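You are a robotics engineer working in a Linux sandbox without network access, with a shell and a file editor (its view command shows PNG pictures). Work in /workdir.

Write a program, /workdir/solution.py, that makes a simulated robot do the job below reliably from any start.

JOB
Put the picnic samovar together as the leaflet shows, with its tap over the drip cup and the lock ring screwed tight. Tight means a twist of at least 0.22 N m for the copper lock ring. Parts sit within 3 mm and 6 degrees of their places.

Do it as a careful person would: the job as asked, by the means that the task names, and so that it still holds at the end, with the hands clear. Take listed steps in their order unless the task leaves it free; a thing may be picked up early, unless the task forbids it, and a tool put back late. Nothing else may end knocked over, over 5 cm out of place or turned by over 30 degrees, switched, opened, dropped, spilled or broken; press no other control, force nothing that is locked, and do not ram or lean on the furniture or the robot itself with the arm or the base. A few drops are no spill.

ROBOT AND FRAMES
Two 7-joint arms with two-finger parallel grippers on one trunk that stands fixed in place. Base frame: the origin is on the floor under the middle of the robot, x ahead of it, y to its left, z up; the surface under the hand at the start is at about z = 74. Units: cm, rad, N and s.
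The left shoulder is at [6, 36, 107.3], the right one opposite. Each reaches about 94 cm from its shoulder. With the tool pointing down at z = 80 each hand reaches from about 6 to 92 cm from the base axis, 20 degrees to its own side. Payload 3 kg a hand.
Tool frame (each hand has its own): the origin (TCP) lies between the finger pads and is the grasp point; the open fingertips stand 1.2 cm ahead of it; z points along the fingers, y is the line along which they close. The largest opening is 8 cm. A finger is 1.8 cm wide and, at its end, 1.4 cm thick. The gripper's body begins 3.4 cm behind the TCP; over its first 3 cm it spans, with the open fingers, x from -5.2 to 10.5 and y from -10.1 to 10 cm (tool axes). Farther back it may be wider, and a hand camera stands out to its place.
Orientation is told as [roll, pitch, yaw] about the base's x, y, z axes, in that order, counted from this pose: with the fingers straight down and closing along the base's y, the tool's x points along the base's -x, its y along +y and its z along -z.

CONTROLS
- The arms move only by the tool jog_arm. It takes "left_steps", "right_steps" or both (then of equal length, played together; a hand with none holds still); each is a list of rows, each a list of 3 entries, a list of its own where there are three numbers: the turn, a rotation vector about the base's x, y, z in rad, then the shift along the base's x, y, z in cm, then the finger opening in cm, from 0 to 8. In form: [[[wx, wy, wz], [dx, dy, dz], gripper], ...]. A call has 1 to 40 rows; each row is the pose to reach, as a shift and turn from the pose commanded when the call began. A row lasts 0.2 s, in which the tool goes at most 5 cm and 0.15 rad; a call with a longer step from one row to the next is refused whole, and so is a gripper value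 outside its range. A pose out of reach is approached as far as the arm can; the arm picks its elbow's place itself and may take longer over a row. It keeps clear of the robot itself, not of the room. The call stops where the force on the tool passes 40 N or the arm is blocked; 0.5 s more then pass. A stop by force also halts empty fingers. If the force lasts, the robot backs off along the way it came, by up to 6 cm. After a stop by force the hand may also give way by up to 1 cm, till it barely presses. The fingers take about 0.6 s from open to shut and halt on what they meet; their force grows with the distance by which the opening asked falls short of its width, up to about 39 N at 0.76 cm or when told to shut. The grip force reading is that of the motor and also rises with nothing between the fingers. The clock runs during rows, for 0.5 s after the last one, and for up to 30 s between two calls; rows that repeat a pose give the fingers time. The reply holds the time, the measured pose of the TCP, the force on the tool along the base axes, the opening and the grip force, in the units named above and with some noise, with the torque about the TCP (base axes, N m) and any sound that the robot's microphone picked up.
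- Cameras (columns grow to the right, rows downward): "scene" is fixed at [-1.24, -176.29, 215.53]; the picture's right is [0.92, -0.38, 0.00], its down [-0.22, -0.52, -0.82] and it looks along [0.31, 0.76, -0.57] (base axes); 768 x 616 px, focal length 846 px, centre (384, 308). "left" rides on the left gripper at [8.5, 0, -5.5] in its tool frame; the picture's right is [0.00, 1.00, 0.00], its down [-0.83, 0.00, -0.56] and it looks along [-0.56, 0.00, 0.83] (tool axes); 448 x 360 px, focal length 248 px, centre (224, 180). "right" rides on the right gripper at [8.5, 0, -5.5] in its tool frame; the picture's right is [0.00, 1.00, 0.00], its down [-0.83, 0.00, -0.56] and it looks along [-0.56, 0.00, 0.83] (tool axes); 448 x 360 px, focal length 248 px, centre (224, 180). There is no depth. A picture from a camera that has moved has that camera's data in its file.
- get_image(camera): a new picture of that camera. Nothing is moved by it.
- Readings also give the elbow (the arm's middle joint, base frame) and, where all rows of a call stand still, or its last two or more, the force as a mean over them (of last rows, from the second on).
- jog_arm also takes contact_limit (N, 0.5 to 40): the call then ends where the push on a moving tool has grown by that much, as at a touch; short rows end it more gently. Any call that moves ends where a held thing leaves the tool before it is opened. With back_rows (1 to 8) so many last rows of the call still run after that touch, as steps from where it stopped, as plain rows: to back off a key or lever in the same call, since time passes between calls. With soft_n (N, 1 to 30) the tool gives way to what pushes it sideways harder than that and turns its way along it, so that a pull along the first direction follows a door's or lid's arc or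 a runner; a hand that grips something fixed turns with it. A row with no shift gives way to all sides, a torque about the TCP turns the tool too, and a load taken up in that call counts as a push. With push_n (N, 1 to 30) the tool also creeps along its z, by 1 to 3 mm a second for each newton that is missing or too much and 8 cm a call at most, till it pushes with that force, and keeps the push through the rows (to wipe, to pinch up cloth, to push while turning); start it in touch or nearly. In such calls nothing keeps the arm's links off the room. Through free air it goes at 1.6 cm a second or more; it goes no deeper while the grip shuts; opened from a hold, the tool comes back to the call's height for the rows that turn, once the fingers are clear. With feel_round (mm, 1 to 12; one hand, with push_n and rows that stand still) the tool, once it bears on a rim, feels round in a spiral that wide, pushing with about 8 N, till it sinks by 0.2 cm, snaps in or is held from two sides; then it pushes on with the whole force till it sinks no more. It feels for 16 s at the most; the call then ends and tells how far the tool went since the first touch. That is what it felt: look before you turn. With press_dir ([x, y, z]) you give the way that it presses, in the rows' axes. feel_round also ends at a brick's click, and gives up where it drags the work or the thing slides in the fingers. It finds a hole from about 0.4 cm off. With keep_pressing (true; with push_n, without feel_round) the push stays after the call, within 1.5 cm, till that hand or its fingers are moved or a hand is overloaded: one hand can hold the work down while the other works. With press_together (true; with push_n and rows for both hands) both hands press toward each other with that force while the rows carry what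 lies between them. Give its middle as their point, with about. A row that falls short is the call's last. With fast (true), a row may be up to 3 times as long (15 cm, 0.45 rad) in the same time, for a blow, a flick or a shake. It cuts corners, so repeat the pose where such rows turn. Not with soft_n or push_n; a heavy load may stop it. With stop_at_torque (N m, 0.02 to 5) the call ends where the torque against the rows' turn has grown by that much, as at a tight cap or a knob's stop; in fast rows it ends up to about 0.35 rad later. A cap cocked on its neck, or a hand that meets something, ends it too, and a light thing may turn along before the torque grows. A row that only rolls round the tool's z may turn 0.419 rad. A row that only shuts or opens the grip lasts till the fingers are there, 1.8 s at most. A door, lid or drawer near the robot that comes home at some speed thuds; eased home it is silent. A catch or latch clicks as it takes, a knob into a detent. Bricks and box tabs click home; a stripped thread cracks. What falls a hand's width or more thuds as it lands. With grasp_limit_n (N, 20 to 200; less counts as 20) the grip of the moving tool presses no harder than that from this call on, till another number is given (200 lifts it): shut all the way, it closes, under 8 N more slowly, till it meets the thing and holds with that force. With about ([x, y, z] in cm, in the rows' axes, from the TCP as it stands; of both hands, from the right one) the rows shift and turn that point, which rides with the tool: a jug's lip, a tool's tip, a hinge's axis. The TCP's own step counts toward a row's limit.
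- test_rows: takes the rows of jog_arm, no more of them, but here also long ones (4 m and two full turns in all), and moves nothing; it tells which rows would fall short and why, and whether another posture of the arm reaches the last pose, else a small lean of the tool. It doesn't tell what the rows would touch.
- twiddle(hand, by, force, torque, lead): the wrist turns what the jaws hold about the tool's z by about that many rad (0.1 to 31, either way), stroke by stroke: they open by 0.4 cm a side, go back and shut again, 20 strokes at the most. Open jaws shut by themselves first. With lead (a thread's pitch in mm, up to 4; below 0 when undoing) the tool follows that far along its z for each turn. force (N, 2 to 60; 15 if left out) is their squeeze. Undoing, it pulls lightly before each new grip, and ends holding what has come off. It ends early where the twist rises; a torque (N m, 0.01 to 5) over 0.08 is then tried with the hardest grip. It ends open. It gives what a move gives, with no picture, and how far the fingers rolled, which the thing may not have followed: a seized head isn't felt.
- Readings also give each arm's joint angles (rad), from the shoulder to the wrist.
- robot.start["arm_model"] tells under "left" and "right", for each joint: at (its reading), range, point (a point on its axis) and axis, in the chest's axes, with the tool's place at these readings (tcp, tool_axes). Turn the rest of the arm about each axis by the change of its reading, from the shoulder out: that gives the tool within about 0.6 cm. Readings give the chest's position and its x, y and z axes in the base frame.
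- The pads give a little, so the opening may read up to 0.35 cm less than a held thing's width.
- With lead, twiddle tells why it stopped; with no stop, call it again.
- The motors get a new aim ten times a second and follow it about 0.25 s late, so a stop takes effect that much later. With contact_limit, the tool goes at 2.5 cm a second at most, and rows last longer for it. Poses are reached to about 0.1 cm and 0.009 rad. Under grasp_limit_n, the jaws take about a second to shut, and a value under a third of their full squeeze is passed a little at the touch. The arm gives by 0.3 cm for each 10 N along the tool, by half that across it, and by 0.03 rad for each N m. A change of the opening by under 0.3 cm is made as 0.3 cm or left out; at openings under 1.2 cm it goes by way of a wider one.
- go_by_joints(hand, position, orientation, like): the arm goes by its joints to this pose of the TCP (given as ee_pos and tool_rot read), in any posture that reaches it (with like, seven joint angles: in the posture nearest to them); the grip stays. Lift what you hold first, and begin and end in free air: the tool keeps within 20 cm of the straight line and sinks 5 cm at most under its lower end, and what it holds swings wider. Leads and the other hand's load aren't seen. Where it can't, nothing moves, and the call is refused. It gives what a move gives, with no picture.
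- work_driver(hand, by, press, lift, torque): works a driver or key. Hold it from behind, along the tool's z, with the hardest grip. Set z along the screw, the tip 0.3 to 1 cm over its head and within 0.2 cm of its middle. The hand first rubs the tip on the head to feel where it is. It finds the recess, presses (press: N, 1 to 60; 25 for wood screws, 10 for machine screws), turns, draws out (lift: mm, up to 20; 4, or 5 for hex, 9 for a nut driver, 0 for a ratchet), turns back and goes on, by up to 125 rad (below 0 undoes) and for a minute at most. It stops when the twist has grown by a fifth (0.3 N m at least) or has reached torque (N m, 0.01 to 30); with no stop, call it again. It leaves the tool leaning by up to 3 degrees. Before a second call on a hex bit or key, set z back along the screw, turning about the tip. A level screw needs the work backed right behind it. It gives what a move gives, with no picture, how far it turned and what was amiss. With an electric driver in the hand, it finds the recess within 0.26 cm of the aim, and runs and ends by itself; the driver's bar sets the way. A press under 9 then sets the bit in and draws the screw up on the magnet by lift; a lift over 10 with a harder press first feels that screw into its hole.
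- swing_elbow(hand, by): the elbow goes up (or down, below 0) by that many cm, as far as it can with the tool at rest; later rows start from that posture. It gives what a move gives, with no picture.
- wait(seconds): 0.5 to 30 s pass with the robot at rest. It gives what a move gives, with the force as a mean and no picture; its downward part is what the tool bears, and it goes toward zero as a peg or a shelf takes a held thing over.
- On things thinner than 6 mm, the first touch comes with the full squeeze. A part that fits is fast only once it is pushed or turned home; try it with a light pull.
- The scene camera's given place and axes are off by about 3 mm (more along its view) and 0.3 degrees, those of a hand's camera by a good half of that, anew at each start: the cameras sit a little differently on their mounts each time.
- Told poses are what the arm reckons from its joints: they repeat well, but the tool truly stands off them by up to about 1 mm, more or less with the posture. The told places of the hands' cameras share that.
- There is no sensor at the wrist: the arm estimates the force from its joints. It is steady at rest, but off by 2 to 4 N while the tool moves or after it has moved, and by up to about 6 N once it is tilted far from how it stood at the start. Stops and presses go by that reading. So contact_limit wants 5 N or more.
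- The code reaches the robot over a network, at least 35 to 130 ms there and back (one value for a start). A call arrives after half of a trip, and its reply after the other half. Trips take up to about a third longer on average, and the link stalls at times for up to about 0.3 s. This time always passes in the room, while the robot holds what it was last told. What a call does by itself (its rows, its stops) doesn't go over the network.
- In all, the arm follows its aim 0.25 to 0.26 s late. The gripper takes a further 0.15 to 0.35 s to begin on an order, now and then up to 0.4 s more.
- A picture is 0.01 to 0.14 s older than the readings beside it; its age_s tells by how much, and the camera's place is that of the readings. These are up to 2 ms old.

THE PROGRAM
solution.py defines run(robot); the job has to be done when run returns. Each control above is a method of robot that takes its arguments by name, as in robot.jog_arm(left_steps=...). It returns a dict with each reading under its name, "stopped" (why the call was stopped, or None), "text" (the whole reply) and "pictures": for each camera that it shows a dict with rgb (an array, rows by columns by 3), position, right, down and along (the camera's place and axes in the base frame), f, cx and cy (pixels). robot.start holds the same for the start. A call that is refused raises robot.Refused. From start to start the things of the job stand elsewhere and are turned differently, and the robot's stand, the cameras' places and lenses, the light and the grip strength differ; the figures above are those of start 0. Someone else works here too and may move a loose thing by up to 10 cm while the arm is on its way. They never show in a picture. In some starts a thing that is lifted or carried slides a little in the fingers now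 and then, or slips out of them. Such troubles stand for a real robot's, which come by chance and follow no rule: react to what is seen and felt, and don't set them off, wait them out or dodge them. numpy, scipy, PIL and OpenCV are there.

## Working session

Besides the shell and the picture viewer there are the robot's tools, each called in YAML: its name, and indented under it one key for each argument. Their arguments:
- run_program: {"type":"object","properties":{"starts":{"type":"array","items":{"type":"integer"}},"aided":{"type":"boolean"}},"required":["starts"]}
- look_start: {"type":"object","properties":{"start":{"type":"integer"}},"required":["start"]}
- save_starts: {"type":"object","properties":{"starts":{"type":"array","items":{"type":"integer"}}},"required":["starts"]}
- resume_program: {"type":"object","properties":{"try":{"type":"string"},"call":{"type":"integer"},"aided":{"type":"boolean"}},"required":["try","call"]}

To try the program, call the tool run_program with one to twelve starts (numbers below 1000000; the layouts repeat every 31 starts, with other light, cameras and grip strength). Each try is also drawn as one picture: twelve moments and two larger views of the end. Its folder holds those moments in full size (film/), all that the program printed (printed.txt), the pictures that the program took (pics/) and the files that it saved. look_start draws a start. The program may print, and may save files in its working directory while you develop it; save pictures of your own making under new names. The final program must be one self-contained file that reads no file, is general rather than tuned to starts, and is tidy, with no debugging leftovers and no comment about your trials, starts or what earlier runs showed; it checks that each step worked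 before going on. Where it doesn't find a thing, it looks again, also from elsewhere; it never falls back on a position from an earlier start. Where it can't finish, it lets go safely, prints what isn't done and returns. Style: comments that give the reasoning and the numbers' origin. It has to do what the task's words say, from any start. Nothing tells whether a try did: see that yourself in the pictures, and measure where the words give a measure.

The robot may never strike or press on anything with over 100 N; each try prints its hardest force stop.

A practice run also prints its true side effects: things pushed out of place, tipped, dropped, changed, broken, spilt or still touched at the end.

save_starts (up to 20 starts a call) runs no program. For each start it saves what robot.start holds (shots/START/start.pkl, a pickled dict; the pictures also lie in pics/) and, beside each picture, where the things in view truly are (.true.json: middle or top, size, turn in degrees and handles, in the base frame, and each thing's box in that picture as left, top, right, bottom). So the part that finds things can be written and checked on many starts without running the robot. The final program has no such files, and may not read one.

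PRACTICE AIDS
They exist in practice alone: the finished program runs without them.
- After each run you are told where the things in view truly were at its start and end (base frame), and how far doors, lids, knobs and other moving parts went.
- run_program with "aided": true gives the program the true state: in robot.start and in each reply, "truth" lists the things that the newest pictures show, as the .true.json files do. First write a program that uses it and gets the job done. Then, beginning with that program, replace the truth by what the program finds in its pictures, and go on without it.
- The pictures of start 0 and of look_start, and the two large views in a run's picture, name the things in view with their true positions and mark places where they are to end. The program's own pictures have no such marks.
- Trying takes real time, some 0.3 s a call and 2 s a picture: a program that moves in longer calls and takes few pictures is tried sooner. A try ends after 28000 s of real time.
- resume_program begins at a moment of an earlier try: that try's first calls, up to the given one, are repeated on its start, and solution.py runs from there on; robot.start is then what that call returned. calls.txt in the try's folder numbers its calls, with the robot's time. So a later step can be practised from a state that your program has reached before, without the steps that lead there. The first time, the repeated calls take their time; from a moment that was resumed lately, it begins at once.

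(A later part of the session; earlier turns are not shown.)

View /workdir/dev/a.png

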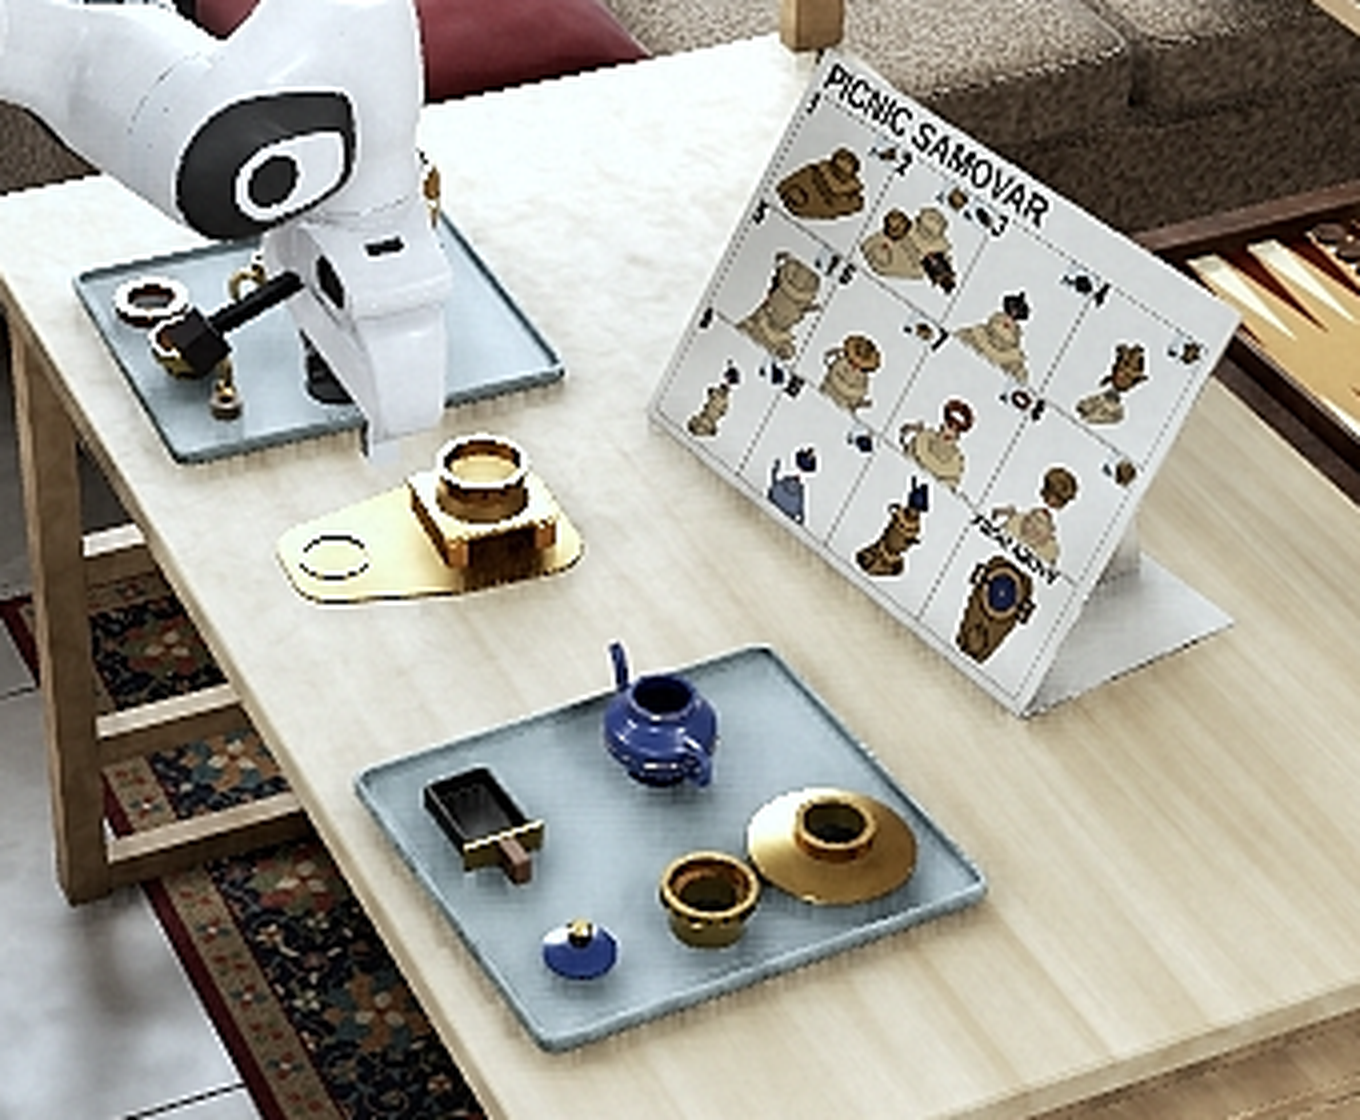

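View /workdir/dev/b.png

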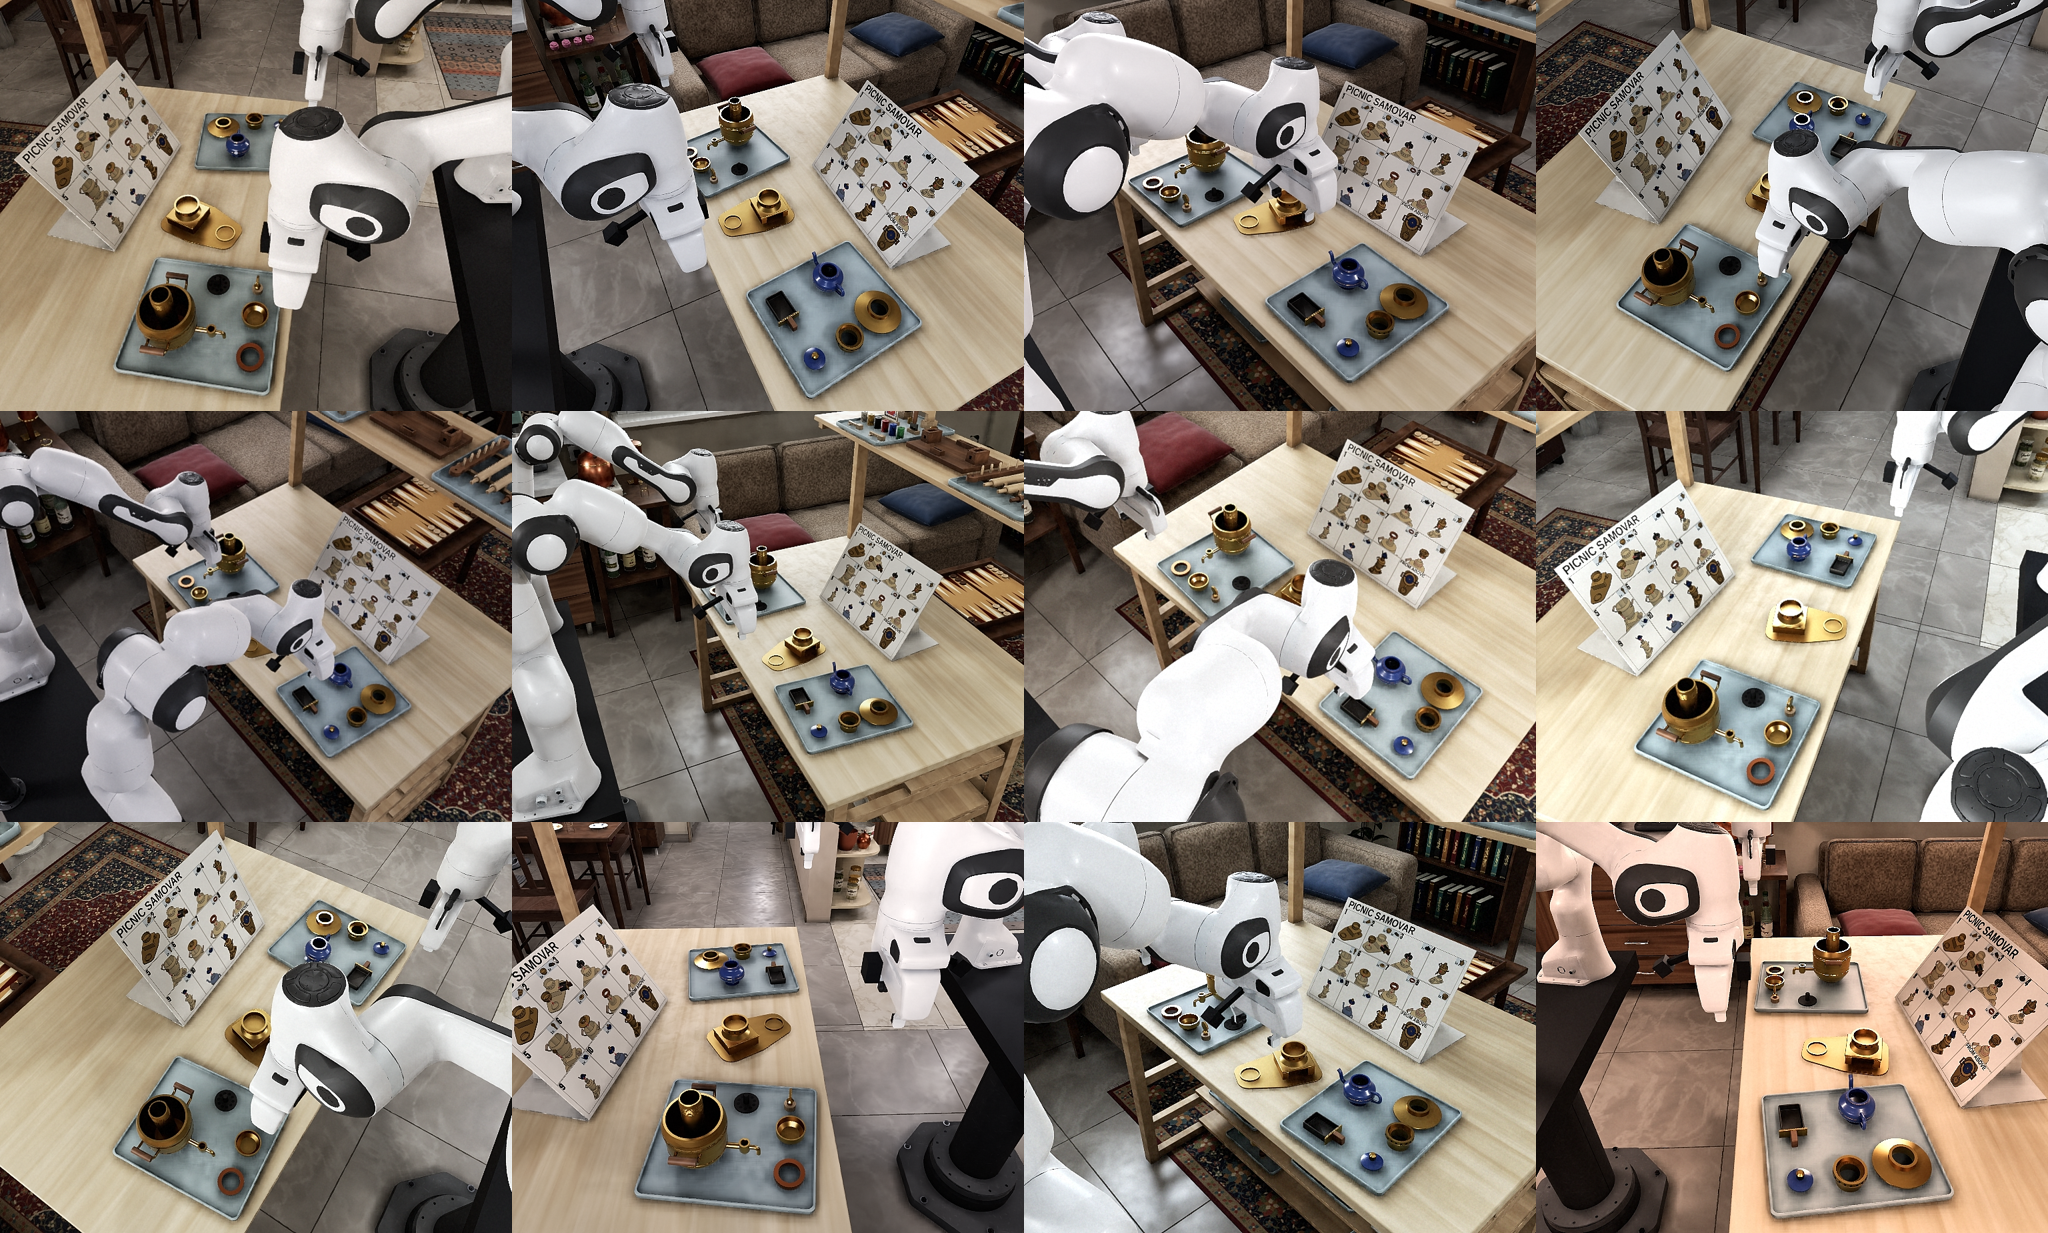

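```bash
cd /workdir; cat > dev/t.py <<'E'
import pickle,numpy as np,json
s=pickle.load(open('shots/0/start.pkl','rb'))
c=s['pictures']['scene']
def ray(c,u,v): return c['along']+c['right']*(u-c['cx'])/c['f']+c['down']*(v-c['cy'])/c['f']
def onz(c,u,v,z):
    r=ray(c,u,v); return c['position']+r*(z-c['position'][2])/r[2]
print(onz(c,442.5,304,74),onz(c,536,378.5,74),onz(c,588,355,74))
for z in (95,98,100,102,104): print(z,onz(c,487,212,z),onz(c,590,279,z))
print('table',onz(c,270,250,74),onz(c,425,513,74),onz(c,714,416,74))
for z in (110,115,120,125): print(z,onz(c,430,67,z),onz(c,680,248,z))
for s in range(20):
    t={o['name']:o for o in json.load(open(f'shots/{s}/pics/000_left.true.json'))['things']}
    print(s,[(t[n]['centre'][:2],t[n]['yaw']) for n in ('samovar foot','samovar tank tray','china teapot tray') if n in t], len(t))
E
python3 dev/t.py
```

```text
[94.22286271  9.164389   74.        ] [101.8260105  -31.68169253  74.        ] [120.18979268 -28.34097835  74.        ]
95 [113.82061684  20.93147064  95.        ] [121.22483518 -22.65029961  95.        ]
98 [110.95675017  16.02261465  98.        ] [118.176677   -26.47440233  98.        ]
100 [109.04750572  12.750044   100.        ] [116.14457155 -29.02380415 100.        ]
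102 [107.13826127   9.47747334 102.        ] [114.11246609 -31.57320596 102.        ]
104 [105.22901682   6.20490268 104.        ] [112.08036064 -34.12260778 104.        ]
table [55.63266898 59.14144164 74.        ] [ 55.4663817  -62.51882866  74.        ] [135.15688608 -61.35299836  74.        ]
110 [134.33879542 106.50571894 110.        ] [134.40632566 -38.23182737 110.        ]
115 [127.91508674  93.10688832 115.        ] [127.9794174  -44.77300867 115.        ]
120 [121.49137805  79.70805771 120.        ] [121.55250915 -51.31418998 120.        ]
125 [115.06766937  66.3092271  125.        ] [115.12560089 -57.85537128 125.        ]
0 [([72.1, 0.0], -93.0), ([74.7, 28.3], -91.0), ([73.5, -35.0], -87.0)] 13
1 [([80.5, -6.1], -109.0), ([73.2, 19.4], -89.0), ([74.8, -41.3], -82.0)] 13
2 [([72.3, 0.2], -91.0), ([75.3, 27.6], -82.0), ([75.9, -33.7], -86.0)] 13
3 [([79.9, 2.2], -108.0), ([73.4, 27.6], -88.0), ([74.5, -33.6], -91.0)] 13
4 [([69.7, -4.3], -91.0), ([73.5, 28.6], -92.0), ([74.3, -33.4], -92.0)] 13
5 [([71.1, -1.8], -97.0), ([74.1, 27.2], -93.0), ([73.7, -33.8], -96.0)] 13
6 [([77.3, -12.2], -74.0), ([78.6, 24.0], -88.0), ([79.1, -39.9], -95.0)] 13
7 [([80.9, 8.4], -86.0), ([78.3, 32.3], -95.0), ([77.5, -30.8], -89.0)] 13
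8 [([68.7, 3.7], -77.0), ([76.4, -27.5], -93.0)] 12
9 [([74.4, 1.3], -106.0), ([74.2, 27.9], -84.0)] 12
10 [([76.3, 1.7], -60.0), ([79.4, 32.4], -97.0), ([79.6, -27.7], -83.0)] 13
11 [([69.6, -5.1], -115.0), ([74.5, 25.2], -91.0), ([73.4, -31.8], -86.0)] 13
12 [([79.5, -6.9], -103.0), ([73.6, 23.6], -94.0), ([76.1, -33.2], -86.0)] 13
13 [([74.7, -11.7], -104.0), ([74.9, 20.4], -79.0), ([75.1, -41.7], -90.0)] 13
14 [([75.1, -9.5], -102.0), ([74.5, 18.8], -90.0)] 12
15 [([78.7, -11.0], -75.0), ([79.4, 20.9], -87.0), ([78.6, -38.3], -93.0)] 13
16 [([80.3, -3.3], -103.0), ([75.2, 33.8], -85.0), ([76.5, -28.0], -93.0)] 13
17 [([68.9, -6.4], -92.0), ([73.9, 27.2], -93.0), ([74.5, -32.0], -89.0)] 13
18 [([75.3, -6.8], -74.0), ([79.6, 26.1], -86.0), ([77.9, -35.0], -90.0)] 13
19 [([76.6, -5.1], -95.0), ([74.6, 24.7], -84.0), ([76.0, -33.4], -88.0)] 13
```

look_start:
  start: 8

```text
time: 0.0
left_ee_pos: [32.66, 68.44, 101.89]
left_tool_rot: [0.0, 0.0, 0.0]
left_contact_force: [0.0, 0.0, 0.0]
left_torque: [0.0, 0.0, 0.0]
left_width: 7.99
left_gripper_force: 0.0
left_joint angles: [-0.894, -0.319, 0.009, 2.557, 0.003, 0.902, -0.887]
left_elbow: [4.81, 34.3, 139.92]
right_ee_pos: [51.74, -14.8, 103.81]
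right_tool_rot: [0.0, 0.0, -0.002]
right_contact_force: [0.0, 0.0, 0.0]
right_torque: [0.0, 0.0, 0.0]
right_width: 7.99
right_gripper_force: 0.1
right_joint angles: [0.344, -0.091, 0.089, 2.265, 0.01, 0.967, 0.428]
right_elbow: [10.7, -33.53, 139.5]
chest position: [-0.01, 0.02, 107.3]
chest axes: [[1.0, -0.0004, 0.0], [0.0004, 1.0, 0.0], [0.0, 0.0, 1.0]]
pictures: runs/002_start8/pics/000_scene.png, runs/002_start8/pics/000_right.png, runs/002_start8/pics/000_left.png
```

View /workdir/runs/002_start8/pics/000_scene.png

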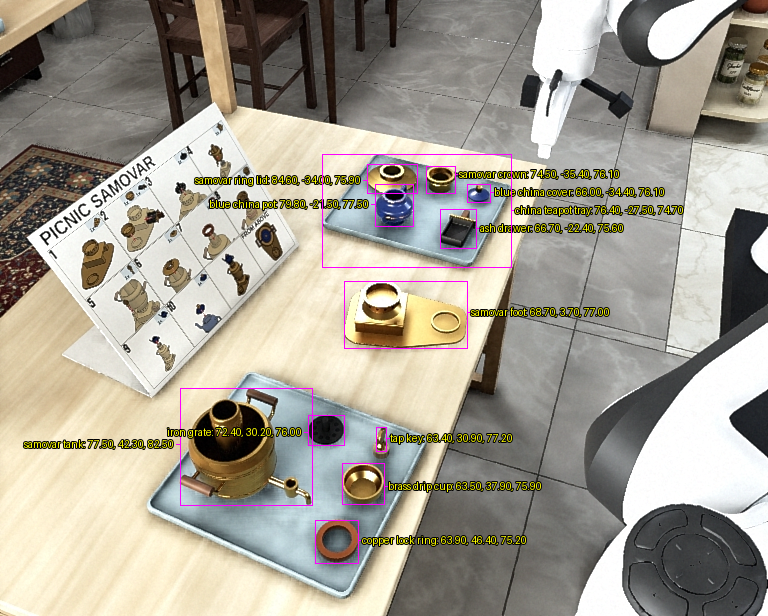

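```bash
cd /workdir; cat > dev/lib0.py <<'E'
import numpy as np, pickle
from scipy.spatial.transform import Rotation as Rot
R0=np.diag([-1.,1.,-1.])
CAM=np.array([8.5,0,-5.5])
def rpy(r,p,y): return Rot.from_euler('xyz',[r,p,y]).as_matrix()@R0
class Bot:
    def __init__(s,robot):
        s.r=robot; s.last=robot.start
        s.p={h:np.array(s.last[h+'_ee_pos'],float) for h in('left','right')}
        s.R={h:rpy(*s.last[h+'_tool_rot']) for h in('left','right')}
        s.g={h:min(8,round(s.last[h+'_width'],1)) for h in('left','right')}
        s.shots=[]
    def meas(s,h): return np.array(s.last[h+'_ee_pos'],float), rpy(*s.last[h+'_tool_rot'])
    def move(s,h,p=None,R=None,g=None,v=4.0,w=0.13,hold=0,**kw):
        p0,R0_=s.p[h],s.R[h]
        p=p0 if p is None else np.array(p,float); R=R0_ if R is None else R
        g=s.g[h] if g is None else g
        rv=Rot.from_matrix(R@R0_.T).as_rotvec(); d=p-p0
        n=max(1,int(np.ceil(max(np.linalg.norm(d)/v,np.linalg.norm(rv)/w))))
        rows=[[(rv*k/n).tolist(),(d*k/n).tolist(),g] for k in list(range(1,n+1))+[n]*hold]
        s.last=s.r.jog_arm(**{h+'_steps':rows},**kw); s.g[h]=g
        if s.last['stopped']:
            print('STOP',h,s.last['stopped']); s.p[h],s.R[h]=s.meas(h)
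        else: s.p[h],s.R[h]=p,R
        pm,Rm=s.meas(h)
        print(h,'t',s.last['time'],'to',np.round(p,2),'err',np.round(pm-p,2),np.round(Rot.from_matrix(Rm@R.T).as_rotvec(),3),'F',s.last[h+'_contact_force'],'w',s.last[h+'_width'],s.last[h+'_gripper_force'],'pics',list(s.last.get('pictures',{})))
        return s.last
    def shot(s,cam,tag=''):
        r=s.r.get_image(camera=cam)
        s.shots.append(dict(r['pictures'][cam],tag=tag,cam=cam,truth=r.get('truth'),reading={k:v for k,v in r.items() if k not in('pictures','truth')}))
        return r
    def aim(s,h,target,dist,pitch=0,yaw=0,roll=0):
        R=rpy(roll,pitch,yaw); al=R@np.array([-0.561,0,0.828])
        s.move(h,np.array(target)-al*dist-R@CAM,R,hold=1)
    def dump(s): pickle.dump(s.shots,open('shots.pkl','wb'))
E
cat dev/lib0.py > solution.py; cat >> solution.py <<'E'
def run(robot):
    b=Bot(robot)
    print(robot.start.get('truth'))
    BL=np.array([94.2,9.2,74]); BR=np.array([101.8,-31.7,74]); TL=np.array([106.5,10.5,102])
    ex=BR-BL; ey=TL-BL
    b.move('left',[45,35,105])
    b.move('right',[58,-15,108])
    b.aim('right',BL+0.5*ex+0.5*ey,32,-0.45,0.18); r=b.shot('right'); print(r['text'])
    print(b.last['text'])
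    for v in (0.78,0.5,0.24):
        for u in ((0.125,0.375,0.625,0.875) if v!=0.5 else (0.875,0.625,0.375,0.125)):
            b.aim('right',BL+u*ex+v*ey,15.5,-0.40,0.18); b.shot('right')
    b.move('right',[60,-15,108],rpy(0,0,0))
    b.dump()
E
```

```text
(no output)
```

run_program:
  starts: [0]
  aided: true

```text
start 0: the program ran to its end; ended at 25 s after 29 calls; force stops 0; side effects: none; picture: runs/003_start0/film.png
truly, at the start (base frame, cm): samovar foot middle [72.1, 0.0, 77.0], turned -93.0 degrees; ash drawer middle [63.3, -31.0, 75.6], turned -87.0 degrees; samovar tank middle [77.9, 32.2, 82.5], turned -91.0 degrees; iron grate middle [73.6, 19.8, 76.0], turned -91.0 degrees; samovar ring lid middle [82.3, -40.5, 75.9], turned -87.0 degrees; tap key middle [64.6, 20.0, 77.2], turned -91.0 degrees; brass drip cup middle [64.2, 27.0, 75.9], turned -91.0 degrees; samovar crown middle [72.4, -43.0, 76.1], turned -87.0 degrees; blue china cover middle [63.9, -43.0, 76.1], turned -87.0 degrees; blue china pot middle [76.1, -28.6, 77.5], turned -87.0 degrees; copper lock ring middle [64.1, 35.5, 75.2], turned -91.0 degrees; samovar tank tray middle [74.7, 28.3, 74.9], turned -91.0 degrees; china teapot tray middle [73.5, -35.0, 74.7], turned -87.0 degrees
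truly, at the end (base frame, cm): samovar foot middle [72.1, 0.0, 77.0], turned -93.0 degrees; ash drawer middle [63.3, -31.0, 75.6], turned -87.0 degrees; samovar tank middle [77.9, 32.2, 82.5], turned -91.0 degrees; iron grate middle [73.6, 19.8, 76.0], turned -91.0 degrees; samovar ring lid middle [82.3, -40.5, 75.9], turned -87.0 degrees; tap key middle [64.6, 20.0, 77.2], turned -91.0 degrees; brass drip cup middle [64.2, 27.0, 75.9], turned -91.0 degrees; samovar crown middle [72.4, -43.0, 76.1], turned -87.0 degrees; blue china cover middle [63.9, -43.0, 76.1], turned -87.0 degrees; blue china pot middle [76.1, -28.6, 77.5], turned -87.0 degrees; copper lock ring middle [64.1, 35.5, 75.2], turned -91.0 degrees; samovar tank tray middle [74.7, 28.3, 74.9], turned -91.0 degrees
.79] err [-0.03  0.05 -0.08] [-0.     0.001 -0.   ] F [-5.4, 0.3, 0.8] w 8.01 0.0 pics []
taken
time: 5.1
left_ee_pos: [45.0, 35.01, 105.0]
left_tool_rot: [0.0, 0.0, 0.0]
left_contact_force: [0.4, -0.9, 0.3]
left_torque: [0.14, 0.14, 0.07]
left_width: 8.01
left_gripper_force: 0.1
left_joint angles: [0.049, -0.461, -0.021, 2.595, -0.012, 1.007, 0.035]
left_elbow: [-0.61, 36.5, 139.29]
right_ee_pos: [86.76, -13.71, 102.71]
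right_tool_rot: [0.0, -0.449, 0.18]
right_contact_force: [-5.4, 0.3, 0.8]
right_torque: [-0.04, -0.38, 0.13]
right_width: 8.01
right_gripper_force: 0.0
right_joint angles: [0.215, 0.785, 0.093, 1.159, -0.148, 0.756, 0.169]
right_elbow: [33.29, -29.31, 123.9]
right joints allow a turn about the tool's z of: [2.094, -4.014]
chest position: [0.01, -0.01, 107.29]
chest axes: [[1.0, 0.0, -0.0001], [0.0, 1.0, 0.0], [0.0001, 0.0, 1.0]]
right t 6.6 to [101.76   4.56 102.52] err [-11.88 -14.37   0.16] [ 0.005 -0.04  -0.001] F [-4.5, 0.6, 0.1] w 8.01 0.1 pics []
right t 8.0 to [103.66  -5.67 102.52] err [-11.89 -14.41   0.21] [ 0.005 -0.04  -0.003] F [-2.8, 0.5, 0.0] w 8.01 0.1 pics []
right t 9.5 to [105.56 -15.89 102.52] err [-11.88 -14.42   0.21] [ 0.005 -0.04  -0.003] F [-3.8, 0.7, 0.4] w 8.01 0.0 pics []
right t 10.3 to [107.46 -26.12 102.52] err [-13.68  -5.24   0.2 ] [ 0.005 -0.04  -0.001] F [-2.4, 0.1, -0.2] w 8.01 0.0 pics []
right t 12.0 to [104.01 -26.48  94.68] err [-13.66  -5.31   0.21] [ 0.006 -0.042  0.   ] F [-3.9, -1.2, 1.8] w 8.01 0.1 pics []
right t 13.4 to [102.11 -16.26  94.68] err [-13.68  -5.29   0.21] [ 0.006 -0.042  0.002] F [-4.0, -0.6, -0.2] w 8.01 0.1 pics []
right t 14.8 to [100.21  -6.03  94.68] err [-13.69  -5.31   0.18] [ 0.008 -0.041  0.003] F [-2.0, -0.7, 0.7] w 8.01 0.1 pics []
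right t 16.3 to [98.31  4.19 94.68] err [-13.66  -5.34   0.16] [ 0.008 -0.041  0.001] F [-3.1, -0.6, 0.3] w 8.01 0.0 pics []
right t 17.5 to [95.11  3.86 87.4 ] err [-13.67  -5.35   0.19] [ 0.01  -0.042  0.004] F [-2.8, -1.2, 1.6] w 8.01 0.0 pics []
right t 18.9 to [97.01 -6.37 87.4 ] err [-13.68  -5.3    0.22] [ 0.01  -0.042  0.004] F [-3.1, 0.5, 1.7] w 8.01 0.1 pics []
right t 20.5 to [ 98.91 -16.59  87.4 ] err [-13.65  -5.31   0.23] [ 0.007 -0.04   0.003] F [-3.6, 1.1, 1.4] w 8.01 0.1 pics []
right t 21.9 to [100.81 -26.82  87.4 ] err [-13.69  -5.38   0.15] [ 0.007 -0.04   0.003] F [-2.0, 0.4, -0.5] w 8.01 0.1 pics []
right t 24.9 to [ 60. -15. 108.] err [-13.62  -5.32   0.13] [-0.004 -0.049 -0.002] F [-3.4, -0.7, 0.7] w 8.01 0.1 pics []
```

```bash
cd /workdir; ls runs/003_start0 runs/003_start0/*/; cat runs/003_start0/calls.txt | head -20; cat > dev/mont.py <<'E'
import sys,glob
from PIL import Image,ImageDraw
def mont(ims,cols,out,scale=1,labels=None):
    ims=[m if isinstance(m,Image.Image) else Image.fromarray(m) for m in ims]
    w=int(max(m.width for m in ims)*scale); h=int(max(m.height for m in ims)*scale)
    M=Image.new('RGB',(w*cols,h*((len(ims)+cols-1)//cols)))
    for i,m in enumerate(ims):
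        m=m.resize((int(m.width*scale),int(m.height*scale)),Image.LANCZOS)
        if labels: ImageDraw.Draw(m).text((3,3),str(labels[i]),fill=(255,0,0))
        M.paste(m,(w*(i%cols),h*(i//cols)))
    M.save(out)
if __name__=='__main__':
    out,cols,scale=sys.argv[1],int(sys.argv[2]),float(sys.argv[3])
    mont([Image.open(f).convert('RGB') for f in sys.argv[4:]],cols,out,scale,[f.split('/')[-1] for f in sys.argv[4:]])
E
python3 -c "
import pickle,sys,glob
sys.path.append('dev')
from mont import *
S=pickle.load(open(glob.glob('runs/003_start0/**/shots.pkl',recursive=True)[0],'rb'))
mont([s['rgb'][::-1,::-1].copy() for s in S[:12]],4,'dev/a.png',1)
"
```

```text
runs/003_start0:
calls.txt
film
film.png
pics
printed.txt
shots.pkl
solution.py

runs/003_start0/film/:
00_0s.png
01_0s.png
02_5s.png
03_5s.png
04_10s.png
05_10s.png
06_16s.png
07_16s.png
08_22s.png
09_22s.png
10_25s.png
11_25s.png

runs/003_start0/pics/:
000_left.json
000_left.png
000_right.json
000_right.png
000_scene.json
000_scene.png
005_right.json
005_right.png
007_right.json
007_right.png
009_right.json
009_right.png
011_right.json
011_right.png
014_right.json
014_right.png
016_right.json
016_right.png
018_right.json
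018_right.png
020_right.json
020_right.png
023_right.json
023_right.png
025_right.json
025_right.png
027_right.json
027_right.png
029_right.json
029_right.png
032_right.json
032_right.png
1 1.6 s jog_arm
2 2.7 s jog_arm
3 5.1 s jog_arm
4 5.1 s get_image
5 6.6 s jog_arm
6 6.6 s get_image
7 8.0 s jog_arm
8 8.0 s get_image
9 9.5 s jog_arm
10 9.6 s get_image
11 10.3 s jog_arm
12 10.4 s get_image
13 12.0 s jog_arm
14 12.0 s get_image
15 13.4 s jog_arm
16 13.4 s get_image
17 14.8 s jog_arm
18 14.8 s get_image
19 16.3 s jog_arm
20 16.4 s get_image
```

View /workdir/dev/a.png

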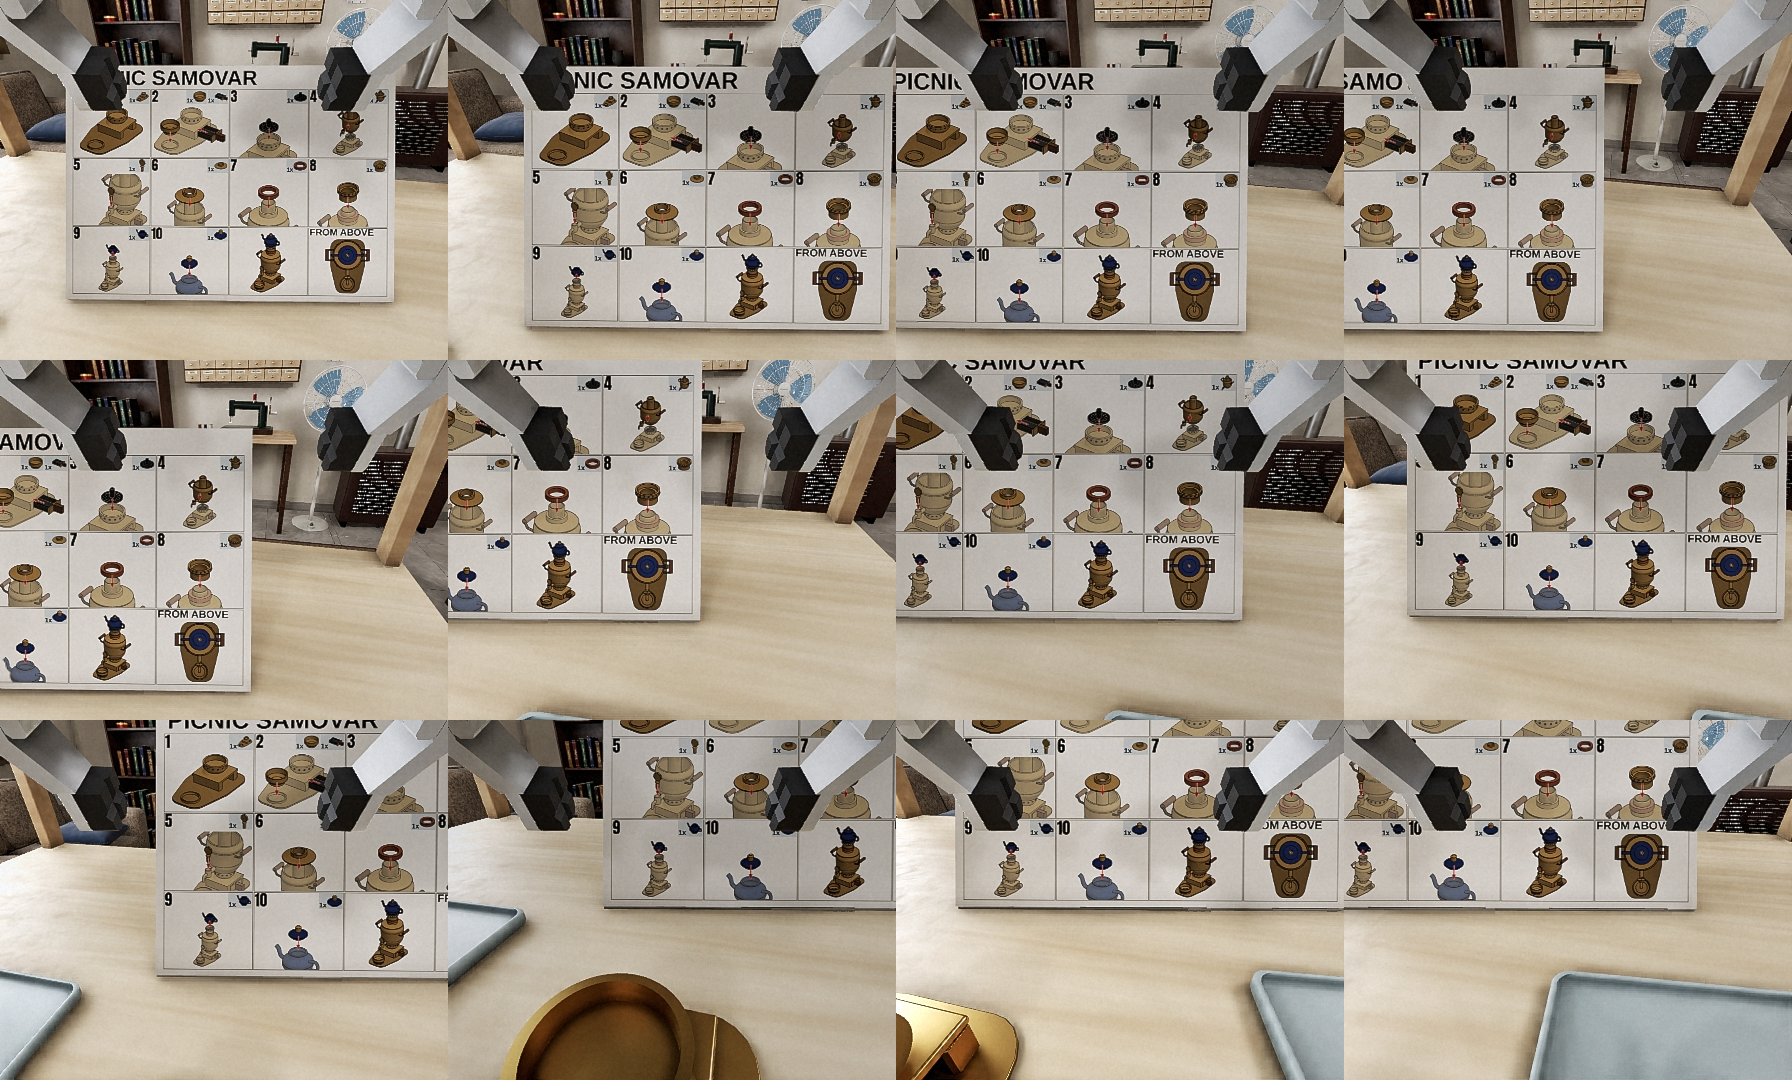

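```bash
cd /workdir; python3 - <<'E'
s=open('dev/lib0.py').read()
s=s.replace("""        pm,Rm=s.meas(h)
""","""        pm,Rm=s.meas(h)
        if np.linalg.norm(pm-p)>0.5: s.p[h],s.R[h]=pm,Rm; print('SHORT',s.last['text'][:300])
""")
open('dev/lib0.py','w').write(s)
E
cat dev/lib0.py > solution.py; cat >> solution.py <<'E'
def run(robot):
    b=Bot(robot)
    BL=np.array([94.2,9.2,74]); BR=np.array([101.8,-31.7,74]); TL=np.array([106.5,10.5,102])
    ex=BR-BL; ey=TL-BL
    b.move('left',[45,35,105])
    b.move('right',[58,-15,108])
    b.aim('right',BL+0.7*ex+0.5*ey,32,-0.7,0.18)
    for v in (0.78,0.5,0.22):
        for u in ((0.625,0.875) if v!=0.5 else (0.875,0.625)):
            b.aim('right',BL+u*ex+v*ey,16.5,-0.8,0.18); b.shot('right')
    b.move('right',[80,-25,100])
    b.move('right',[50,-35,108],rpy(0,0,0))
    b.move('left',[60,15,108])
    b.aim('left',BL+0.3*ex+0.5*ey,32,-0.7,0.0)
    for v in (0.78,0.5,0.22):
        for u in ((0.375,0.125) if v!=0.5 else (0.125,0.375)):
            b.aim('left',BL+u*ex+v*ey,16.5,-0.8,0.0); b.shot('left')
    b.move('left',[80,10,105])
    b.dump()
E
```

```text
(no output)
```

run_program:
  starts: [0]
  aided: true

```text
start 0: the program ran to its end; ended at 34 s after 32 calls; force stops 0; side effects: none; picture: runs/004_start0/film.png
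truly, at the start (base frame, cm): samovar foot middle [72.1, 0.0, 77.0], turned -93.0 degrees; ash drawer middle [63.3, -31.0, 75.6], turned -87.0 degrees; samovar tank middle [77.9, 32.2, 82.5], turned -91.0 degrees; iron grate middle [73.6, 19.8, 76.0], turned -91.0 degrees; samovar ring lid middle [82.3, -40.5, 75.9], turned -87.0 degrees; tap key middle [64.6, 20.0, 77.2], turned -91.0 degrees; brass drip cup middle [64.2, 27.0, 75.9], turned -91.0 degrees; samovar crown middle [72.4, -43.0, 76.1], turned -87.0 degrees; blue china cover middle [63.9, -43.0, 76.1], turned -87.0 degrees; blue china pot middle [76.1, -28.6, 77.5], turned -87.0 degrees; copper lock ring middle [64.1, 35.5, 75.2], turned -91.0 degrees; samovar tank tray middle [74.7, 28.3, 74.9], turned -91.0 degrees; china teapot tray middle [73.5, -35.0, 74.7], turned -87.0 degrees
truly, at the end (base frame, cm): samovar foot middle [72.1, 0.0, 77.0], turned -93.0 degrees; ash drawer middle [63.3, -31.0, 75.6], turned -87.0 degrees; samovar tank middle [77.9, 32.2, 82.5], turned -91.0 degrees; samovar ring lid middle [82.3, -40.5, 75.9], turned -87.0 degrees; brass drip cup middle [64.2, 27.0, 75.9], turned -91.0 degrees; samovar crown middle [72.4, -43.0, 76.1], turned -87.0 degrees; blue china cover middle [63.9, -43.0, 76.1], turned -87.0 degrees; blue china pot middle [76.1, -28.6, 77.5], turned -87.0 degrees; copper lock ring middle [64.1, 35.5, 75.2], turned -91.0 degrees; samovar tank tray middle [74.7, 28.3, 74.9], turned -91.0 degrees; samovar leaflet middle [106.0, -11.1, 87.3], turned -80.0 degrees; china teapot tray middle [73.5, -35.0, 74.7], turned -87.0 degrees
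eft t 24.1 to [81.87 -2.42 97.97] err [-0.    0.04  0.  ] [-0.002  0.003  0.   ] F [1.0, -2.1, 0.0] w 8.01 0.0 pics []
SHORT time: 25.5
left_ee_pos: [88.36, -3.33, 99.03]
left_tool_rot: [0.002, -0.731, -0.005]
left_contact_force: [2.2, -1.6, 0.1]
left_torque: [0.06, 0.23, 0.04]
left_width: 8.01
left_gripper_force: 0.1
left_joint angles: [0.485, 1.278, 0.003, 0.466, -0.461, 0.78, 0.707]
left_elbow: [34.91, 20.79, 108.5]
le
left t 25.5 to [100.26  -5.12 100.98] err [-11.9    1.79  -1.95] [ 0.002  0.069 -0.004] F [2.2, -1.6, 0.1] w 8.01 0.1 pics []
SHORT time: 26.4
left_ee_pos: [88.58, -3.05, 99.05]
left_tool_rot: [-0.002, -0.737, -0.002]
left_contact_force: [2.2, -2.1, 0.6]
left_torque: [0.06, 0.2, 0.32]
left_width: 8.01
left_gripper_force: 0.0
left_joint angles: [0.482, 1.283, -0.005, 0.463, -0.45, 0.771, 0.703]
left_elbow: [34.88, 20.89, 108.41]

left t 26.4 to [ 98.36   5.1  100.98] err [-9.78 -8.15 -1.93] [-0.001  0.063 -0.003] F [2.2, -2.1, 0.6] w 8.01 0.0 pics []
SHORT time: 27.6
left_ee_pos: [89.49, -1.56, 98.18]
left_tool_rot: [-0.009, -0.747, 0.01]
left_contact_force: [2.3, -1.2, 0.5]
left_torque: [0.06, 0.35, 0.15]
left_width: 8.01
left_gripper_force: 0.0
left_joint angles: [0.483, 1.299, -0.086, 0.463, -0.363, 0.735, 0.684]
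left_elbow: [35.19, 21.51, 107.91]

left t 27.6 to [94.92  4.74 93.14] err [-5.43 -6.3   5.04] [-0.007  0.053  0.004] F [2.3, -1.2, 0.5] w 8.01 0.0 pics []
SHORT time: 28.6
left_ee_pos: [89.47, -1.58, 98.02]
left_tool_rot: [-0.007, -0.746, 0.009]
left_contact_force: [2.4, -1.4, 0.3]
left_torque: [0.05, 0.35, 0.19]
left_width: 8.01
left_gripper_force: 0.1
left_joint angles: [0.483, 1.3, -0.089, 0.463, -0.361, 0.737, 0.684]
left_elbow: [35.19, 21.51, 107.81]
l
left t 28.6 to [96.82 -5.49 93.14] err [-7.35  3.91  4.88] [-0.005  0.054  0.004] F [2.4, -1.4, 0.3] w 8.01 0.1 pics []
SHORT time: 29.5
left_ee_pos: [89.45, -1.57, 97.85]
left_tool_rot: [-0.009, -0.746, 0.01]
left_contact_force: [1.9, -1.6, 0.8]
left_torque: [0.12, 0.27, 0.19]
left_width: 8.01
left_gripper_force: 0.0
left_joint angles: [0.552, 1.274, -0.297, 0.541, -0.133, 0.688, 0.642]
left_elbow: [34.99, 21.01, 109.0]
l
left t 29.5 to [93.37 -5.85 85.3 ] err [-3.92  4.28 12.55] [-0.007  0.054  0.004] F [1.9, -1.6, 0.8] w 8.01 0.0 pics []
left t 31.2 to [91.47  4.37 85.3 ] err [ 0.02  0.01 -0.06] [ 0.005 -0.004 -0.002] F [1.9, -1.9, 0.4] w 8.01 0.0 pics []
left t 34.1 to [ 80.  10. 105.] err [ 0.04  0.01 -0.04] [ 0.005 -0.004 -0.002] F [1.3, -0.9, 0.6] w 8.01 0.1 pics []
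```

```bash
cd /workdir; python3 -c "
import pickle,sys,glob
sys.path.append('dev')
from mont import *
S=pickle.load(open('runs/004_start0/shots.pkl','rb'))
mont([s['rgb'][::-1,::-1].copy() for s in S[:12]],4,'dev/a.png',1)
"; grep -v '^[a-z]*_' runs/004_start0/printed.txt | cut -c1-200 | head -40
```

```text
left t 1.7 to [ 45.  35. 105.] err [-0.02  0.03  0.05] [ 0.    -0.001  0.   ] F [0.4, -1.1, 0.1] w 8.01 0.1 pics []
right t 2.9 to [ 58. -15. 108.] err [-0.03  0.06  0.03] [-0.002 -0.002 -0.002] F [-2.3, 1.7, 0.0] w 8.01 0.0 pics []
right t 5.2 to [ 85.25 -22.5   97.97] err [-0.01  0.01 -0.02] [ 0.002 -0.002  0.001] F [-4.6, 1.4, 1.4] w 8.01 0.1 pics []
SHORT time: 6.8
righ
right t 6.8 to [102.26 -16.49 100.98] err [-5.32 -1.84 -0.9 ] [-0.007  0.031  0.003] F [-3.6, -0.4, -0.5] w 8.01 0.1 pics []
SHORT time: 7.6
right t 7.6 to [104.16 -26.72 100.98] err [-7.19  8.14 -0.99] [-0.009  0.031  0.001] F [-4.1, -0.1, -0.2] w 8.01 0.1 pics []
SHORT time: 9.2
right t 9.2 to [100.72 -27.08  93.14] err [-3.58  7.73  6.33] [-0.003  0.022  0.001] F [-3.1, -1.1, 1.9] w 8.01 0.1 pics []
SHORT time: 10.0
right
right t 10.0 to [ 98.82 -16.86  93.14] err [-1.65 -2.39  6.03] [-0.003  0.022  0.001] F [-4.2, -0.8, 2.2] w 8.01 0.0 pics []
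right t 12.5 to [ 95.38 -17.22  85.3 ] err [0.05 0.03 0.14] [-0.     0.004  0.002] F [-2.8, -1.6, 0.4] w 8.01 0.1 pics []
right t 14.1 to [ 97.28 -27.44  85.3 ] err [-0.14 -0.04  0.09] [-0.     0.004  0.001] F [-5.2, -1.7, 0.8] w 8.01 0.1 pics []
right t 17.2 to [ 80. -25. 100.] err [ 0.02 -0.01  0.07] [-0.002  0.006 -0.004] F [-3.7, 0.7, 1.6] w 8.01 0.1 pics []
right t 19.8 to [ 50. -35. 108.] err [-0.08  0.06  0.08] [ 0.002 -0.002 -0.002] F [-3.4, 2.5, 0.3] w 8.01 0.0 pics []
left t 21.7 to [ 60.  15. 108.] err [-0.01 -0.04  0.03] [ 0.003  0.002 -0.   ] F [0.0, -1.0, 0.8] w 8.01 0.1 pics []
left t 24.1 to [81.87 -2.42 97.97] err [-0.    0.04  0.  ] [-0.002  0.003  0.   ] F [1.0, -2.1, 0.0] w 8.01 0.0 pics []
SHORT time: 25.5
le
left t 25.5 to [100.26  -5.12 100.98] err [-11.9    1.79  -1.95] [ 0.002  0.069 -0.004] F [2.2, -1.6, 0.1] w 8.01 0.1 pics []
SHORT time: 26.4

left t 26.4 to [ 98.36   5.1  100.98] err [-9.78 -8.15 -1.93] [-0.001  0.063 -0.003] F [2.2, -2.1, 0.6] w 8.01 0.0 pics []
SHORT time: 27.6

left t 27.6 to [94.92  4.74 93.14] err [-5.43 -6.3   5.04] [-0.007  0.053  0.004] F [2.3, -1.2, 0.5] w 8.01 0.0 pics []
SHORT time: 28.6
l
left t 28.6 to [96.82 -5.49 93.14] err [-7.35  3.91  4.88] [-0.005  0.054  0.004] F [2.4, -1.4, 0.3] w 8.01 0.1 pics []
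SHORT time: 29.5
l
left t 29.5 to [93.37 -5.85 85.3 ] err [-3.92  4.28 12.55] [-0.007  0.054  0.004] F [1.9, -1.6, 0.8] w 8.01 0.0 pics []
left t 31.2 to [91.47  4.37 85.3 ] err [ 0.02  0.01 -0.06] [ 0.005 -0.004 -0.002] F [1.9, -1.9, 0.4] w 8.01 0.0 pics []
left t 34.1 to [ 80.  10. 105.] err [ 0.04  0.01 -0.04] [ 0.005 -0.004 -0.002] F [1.3, -0.9, 0.6] w 8.01 0.1 pics []
```

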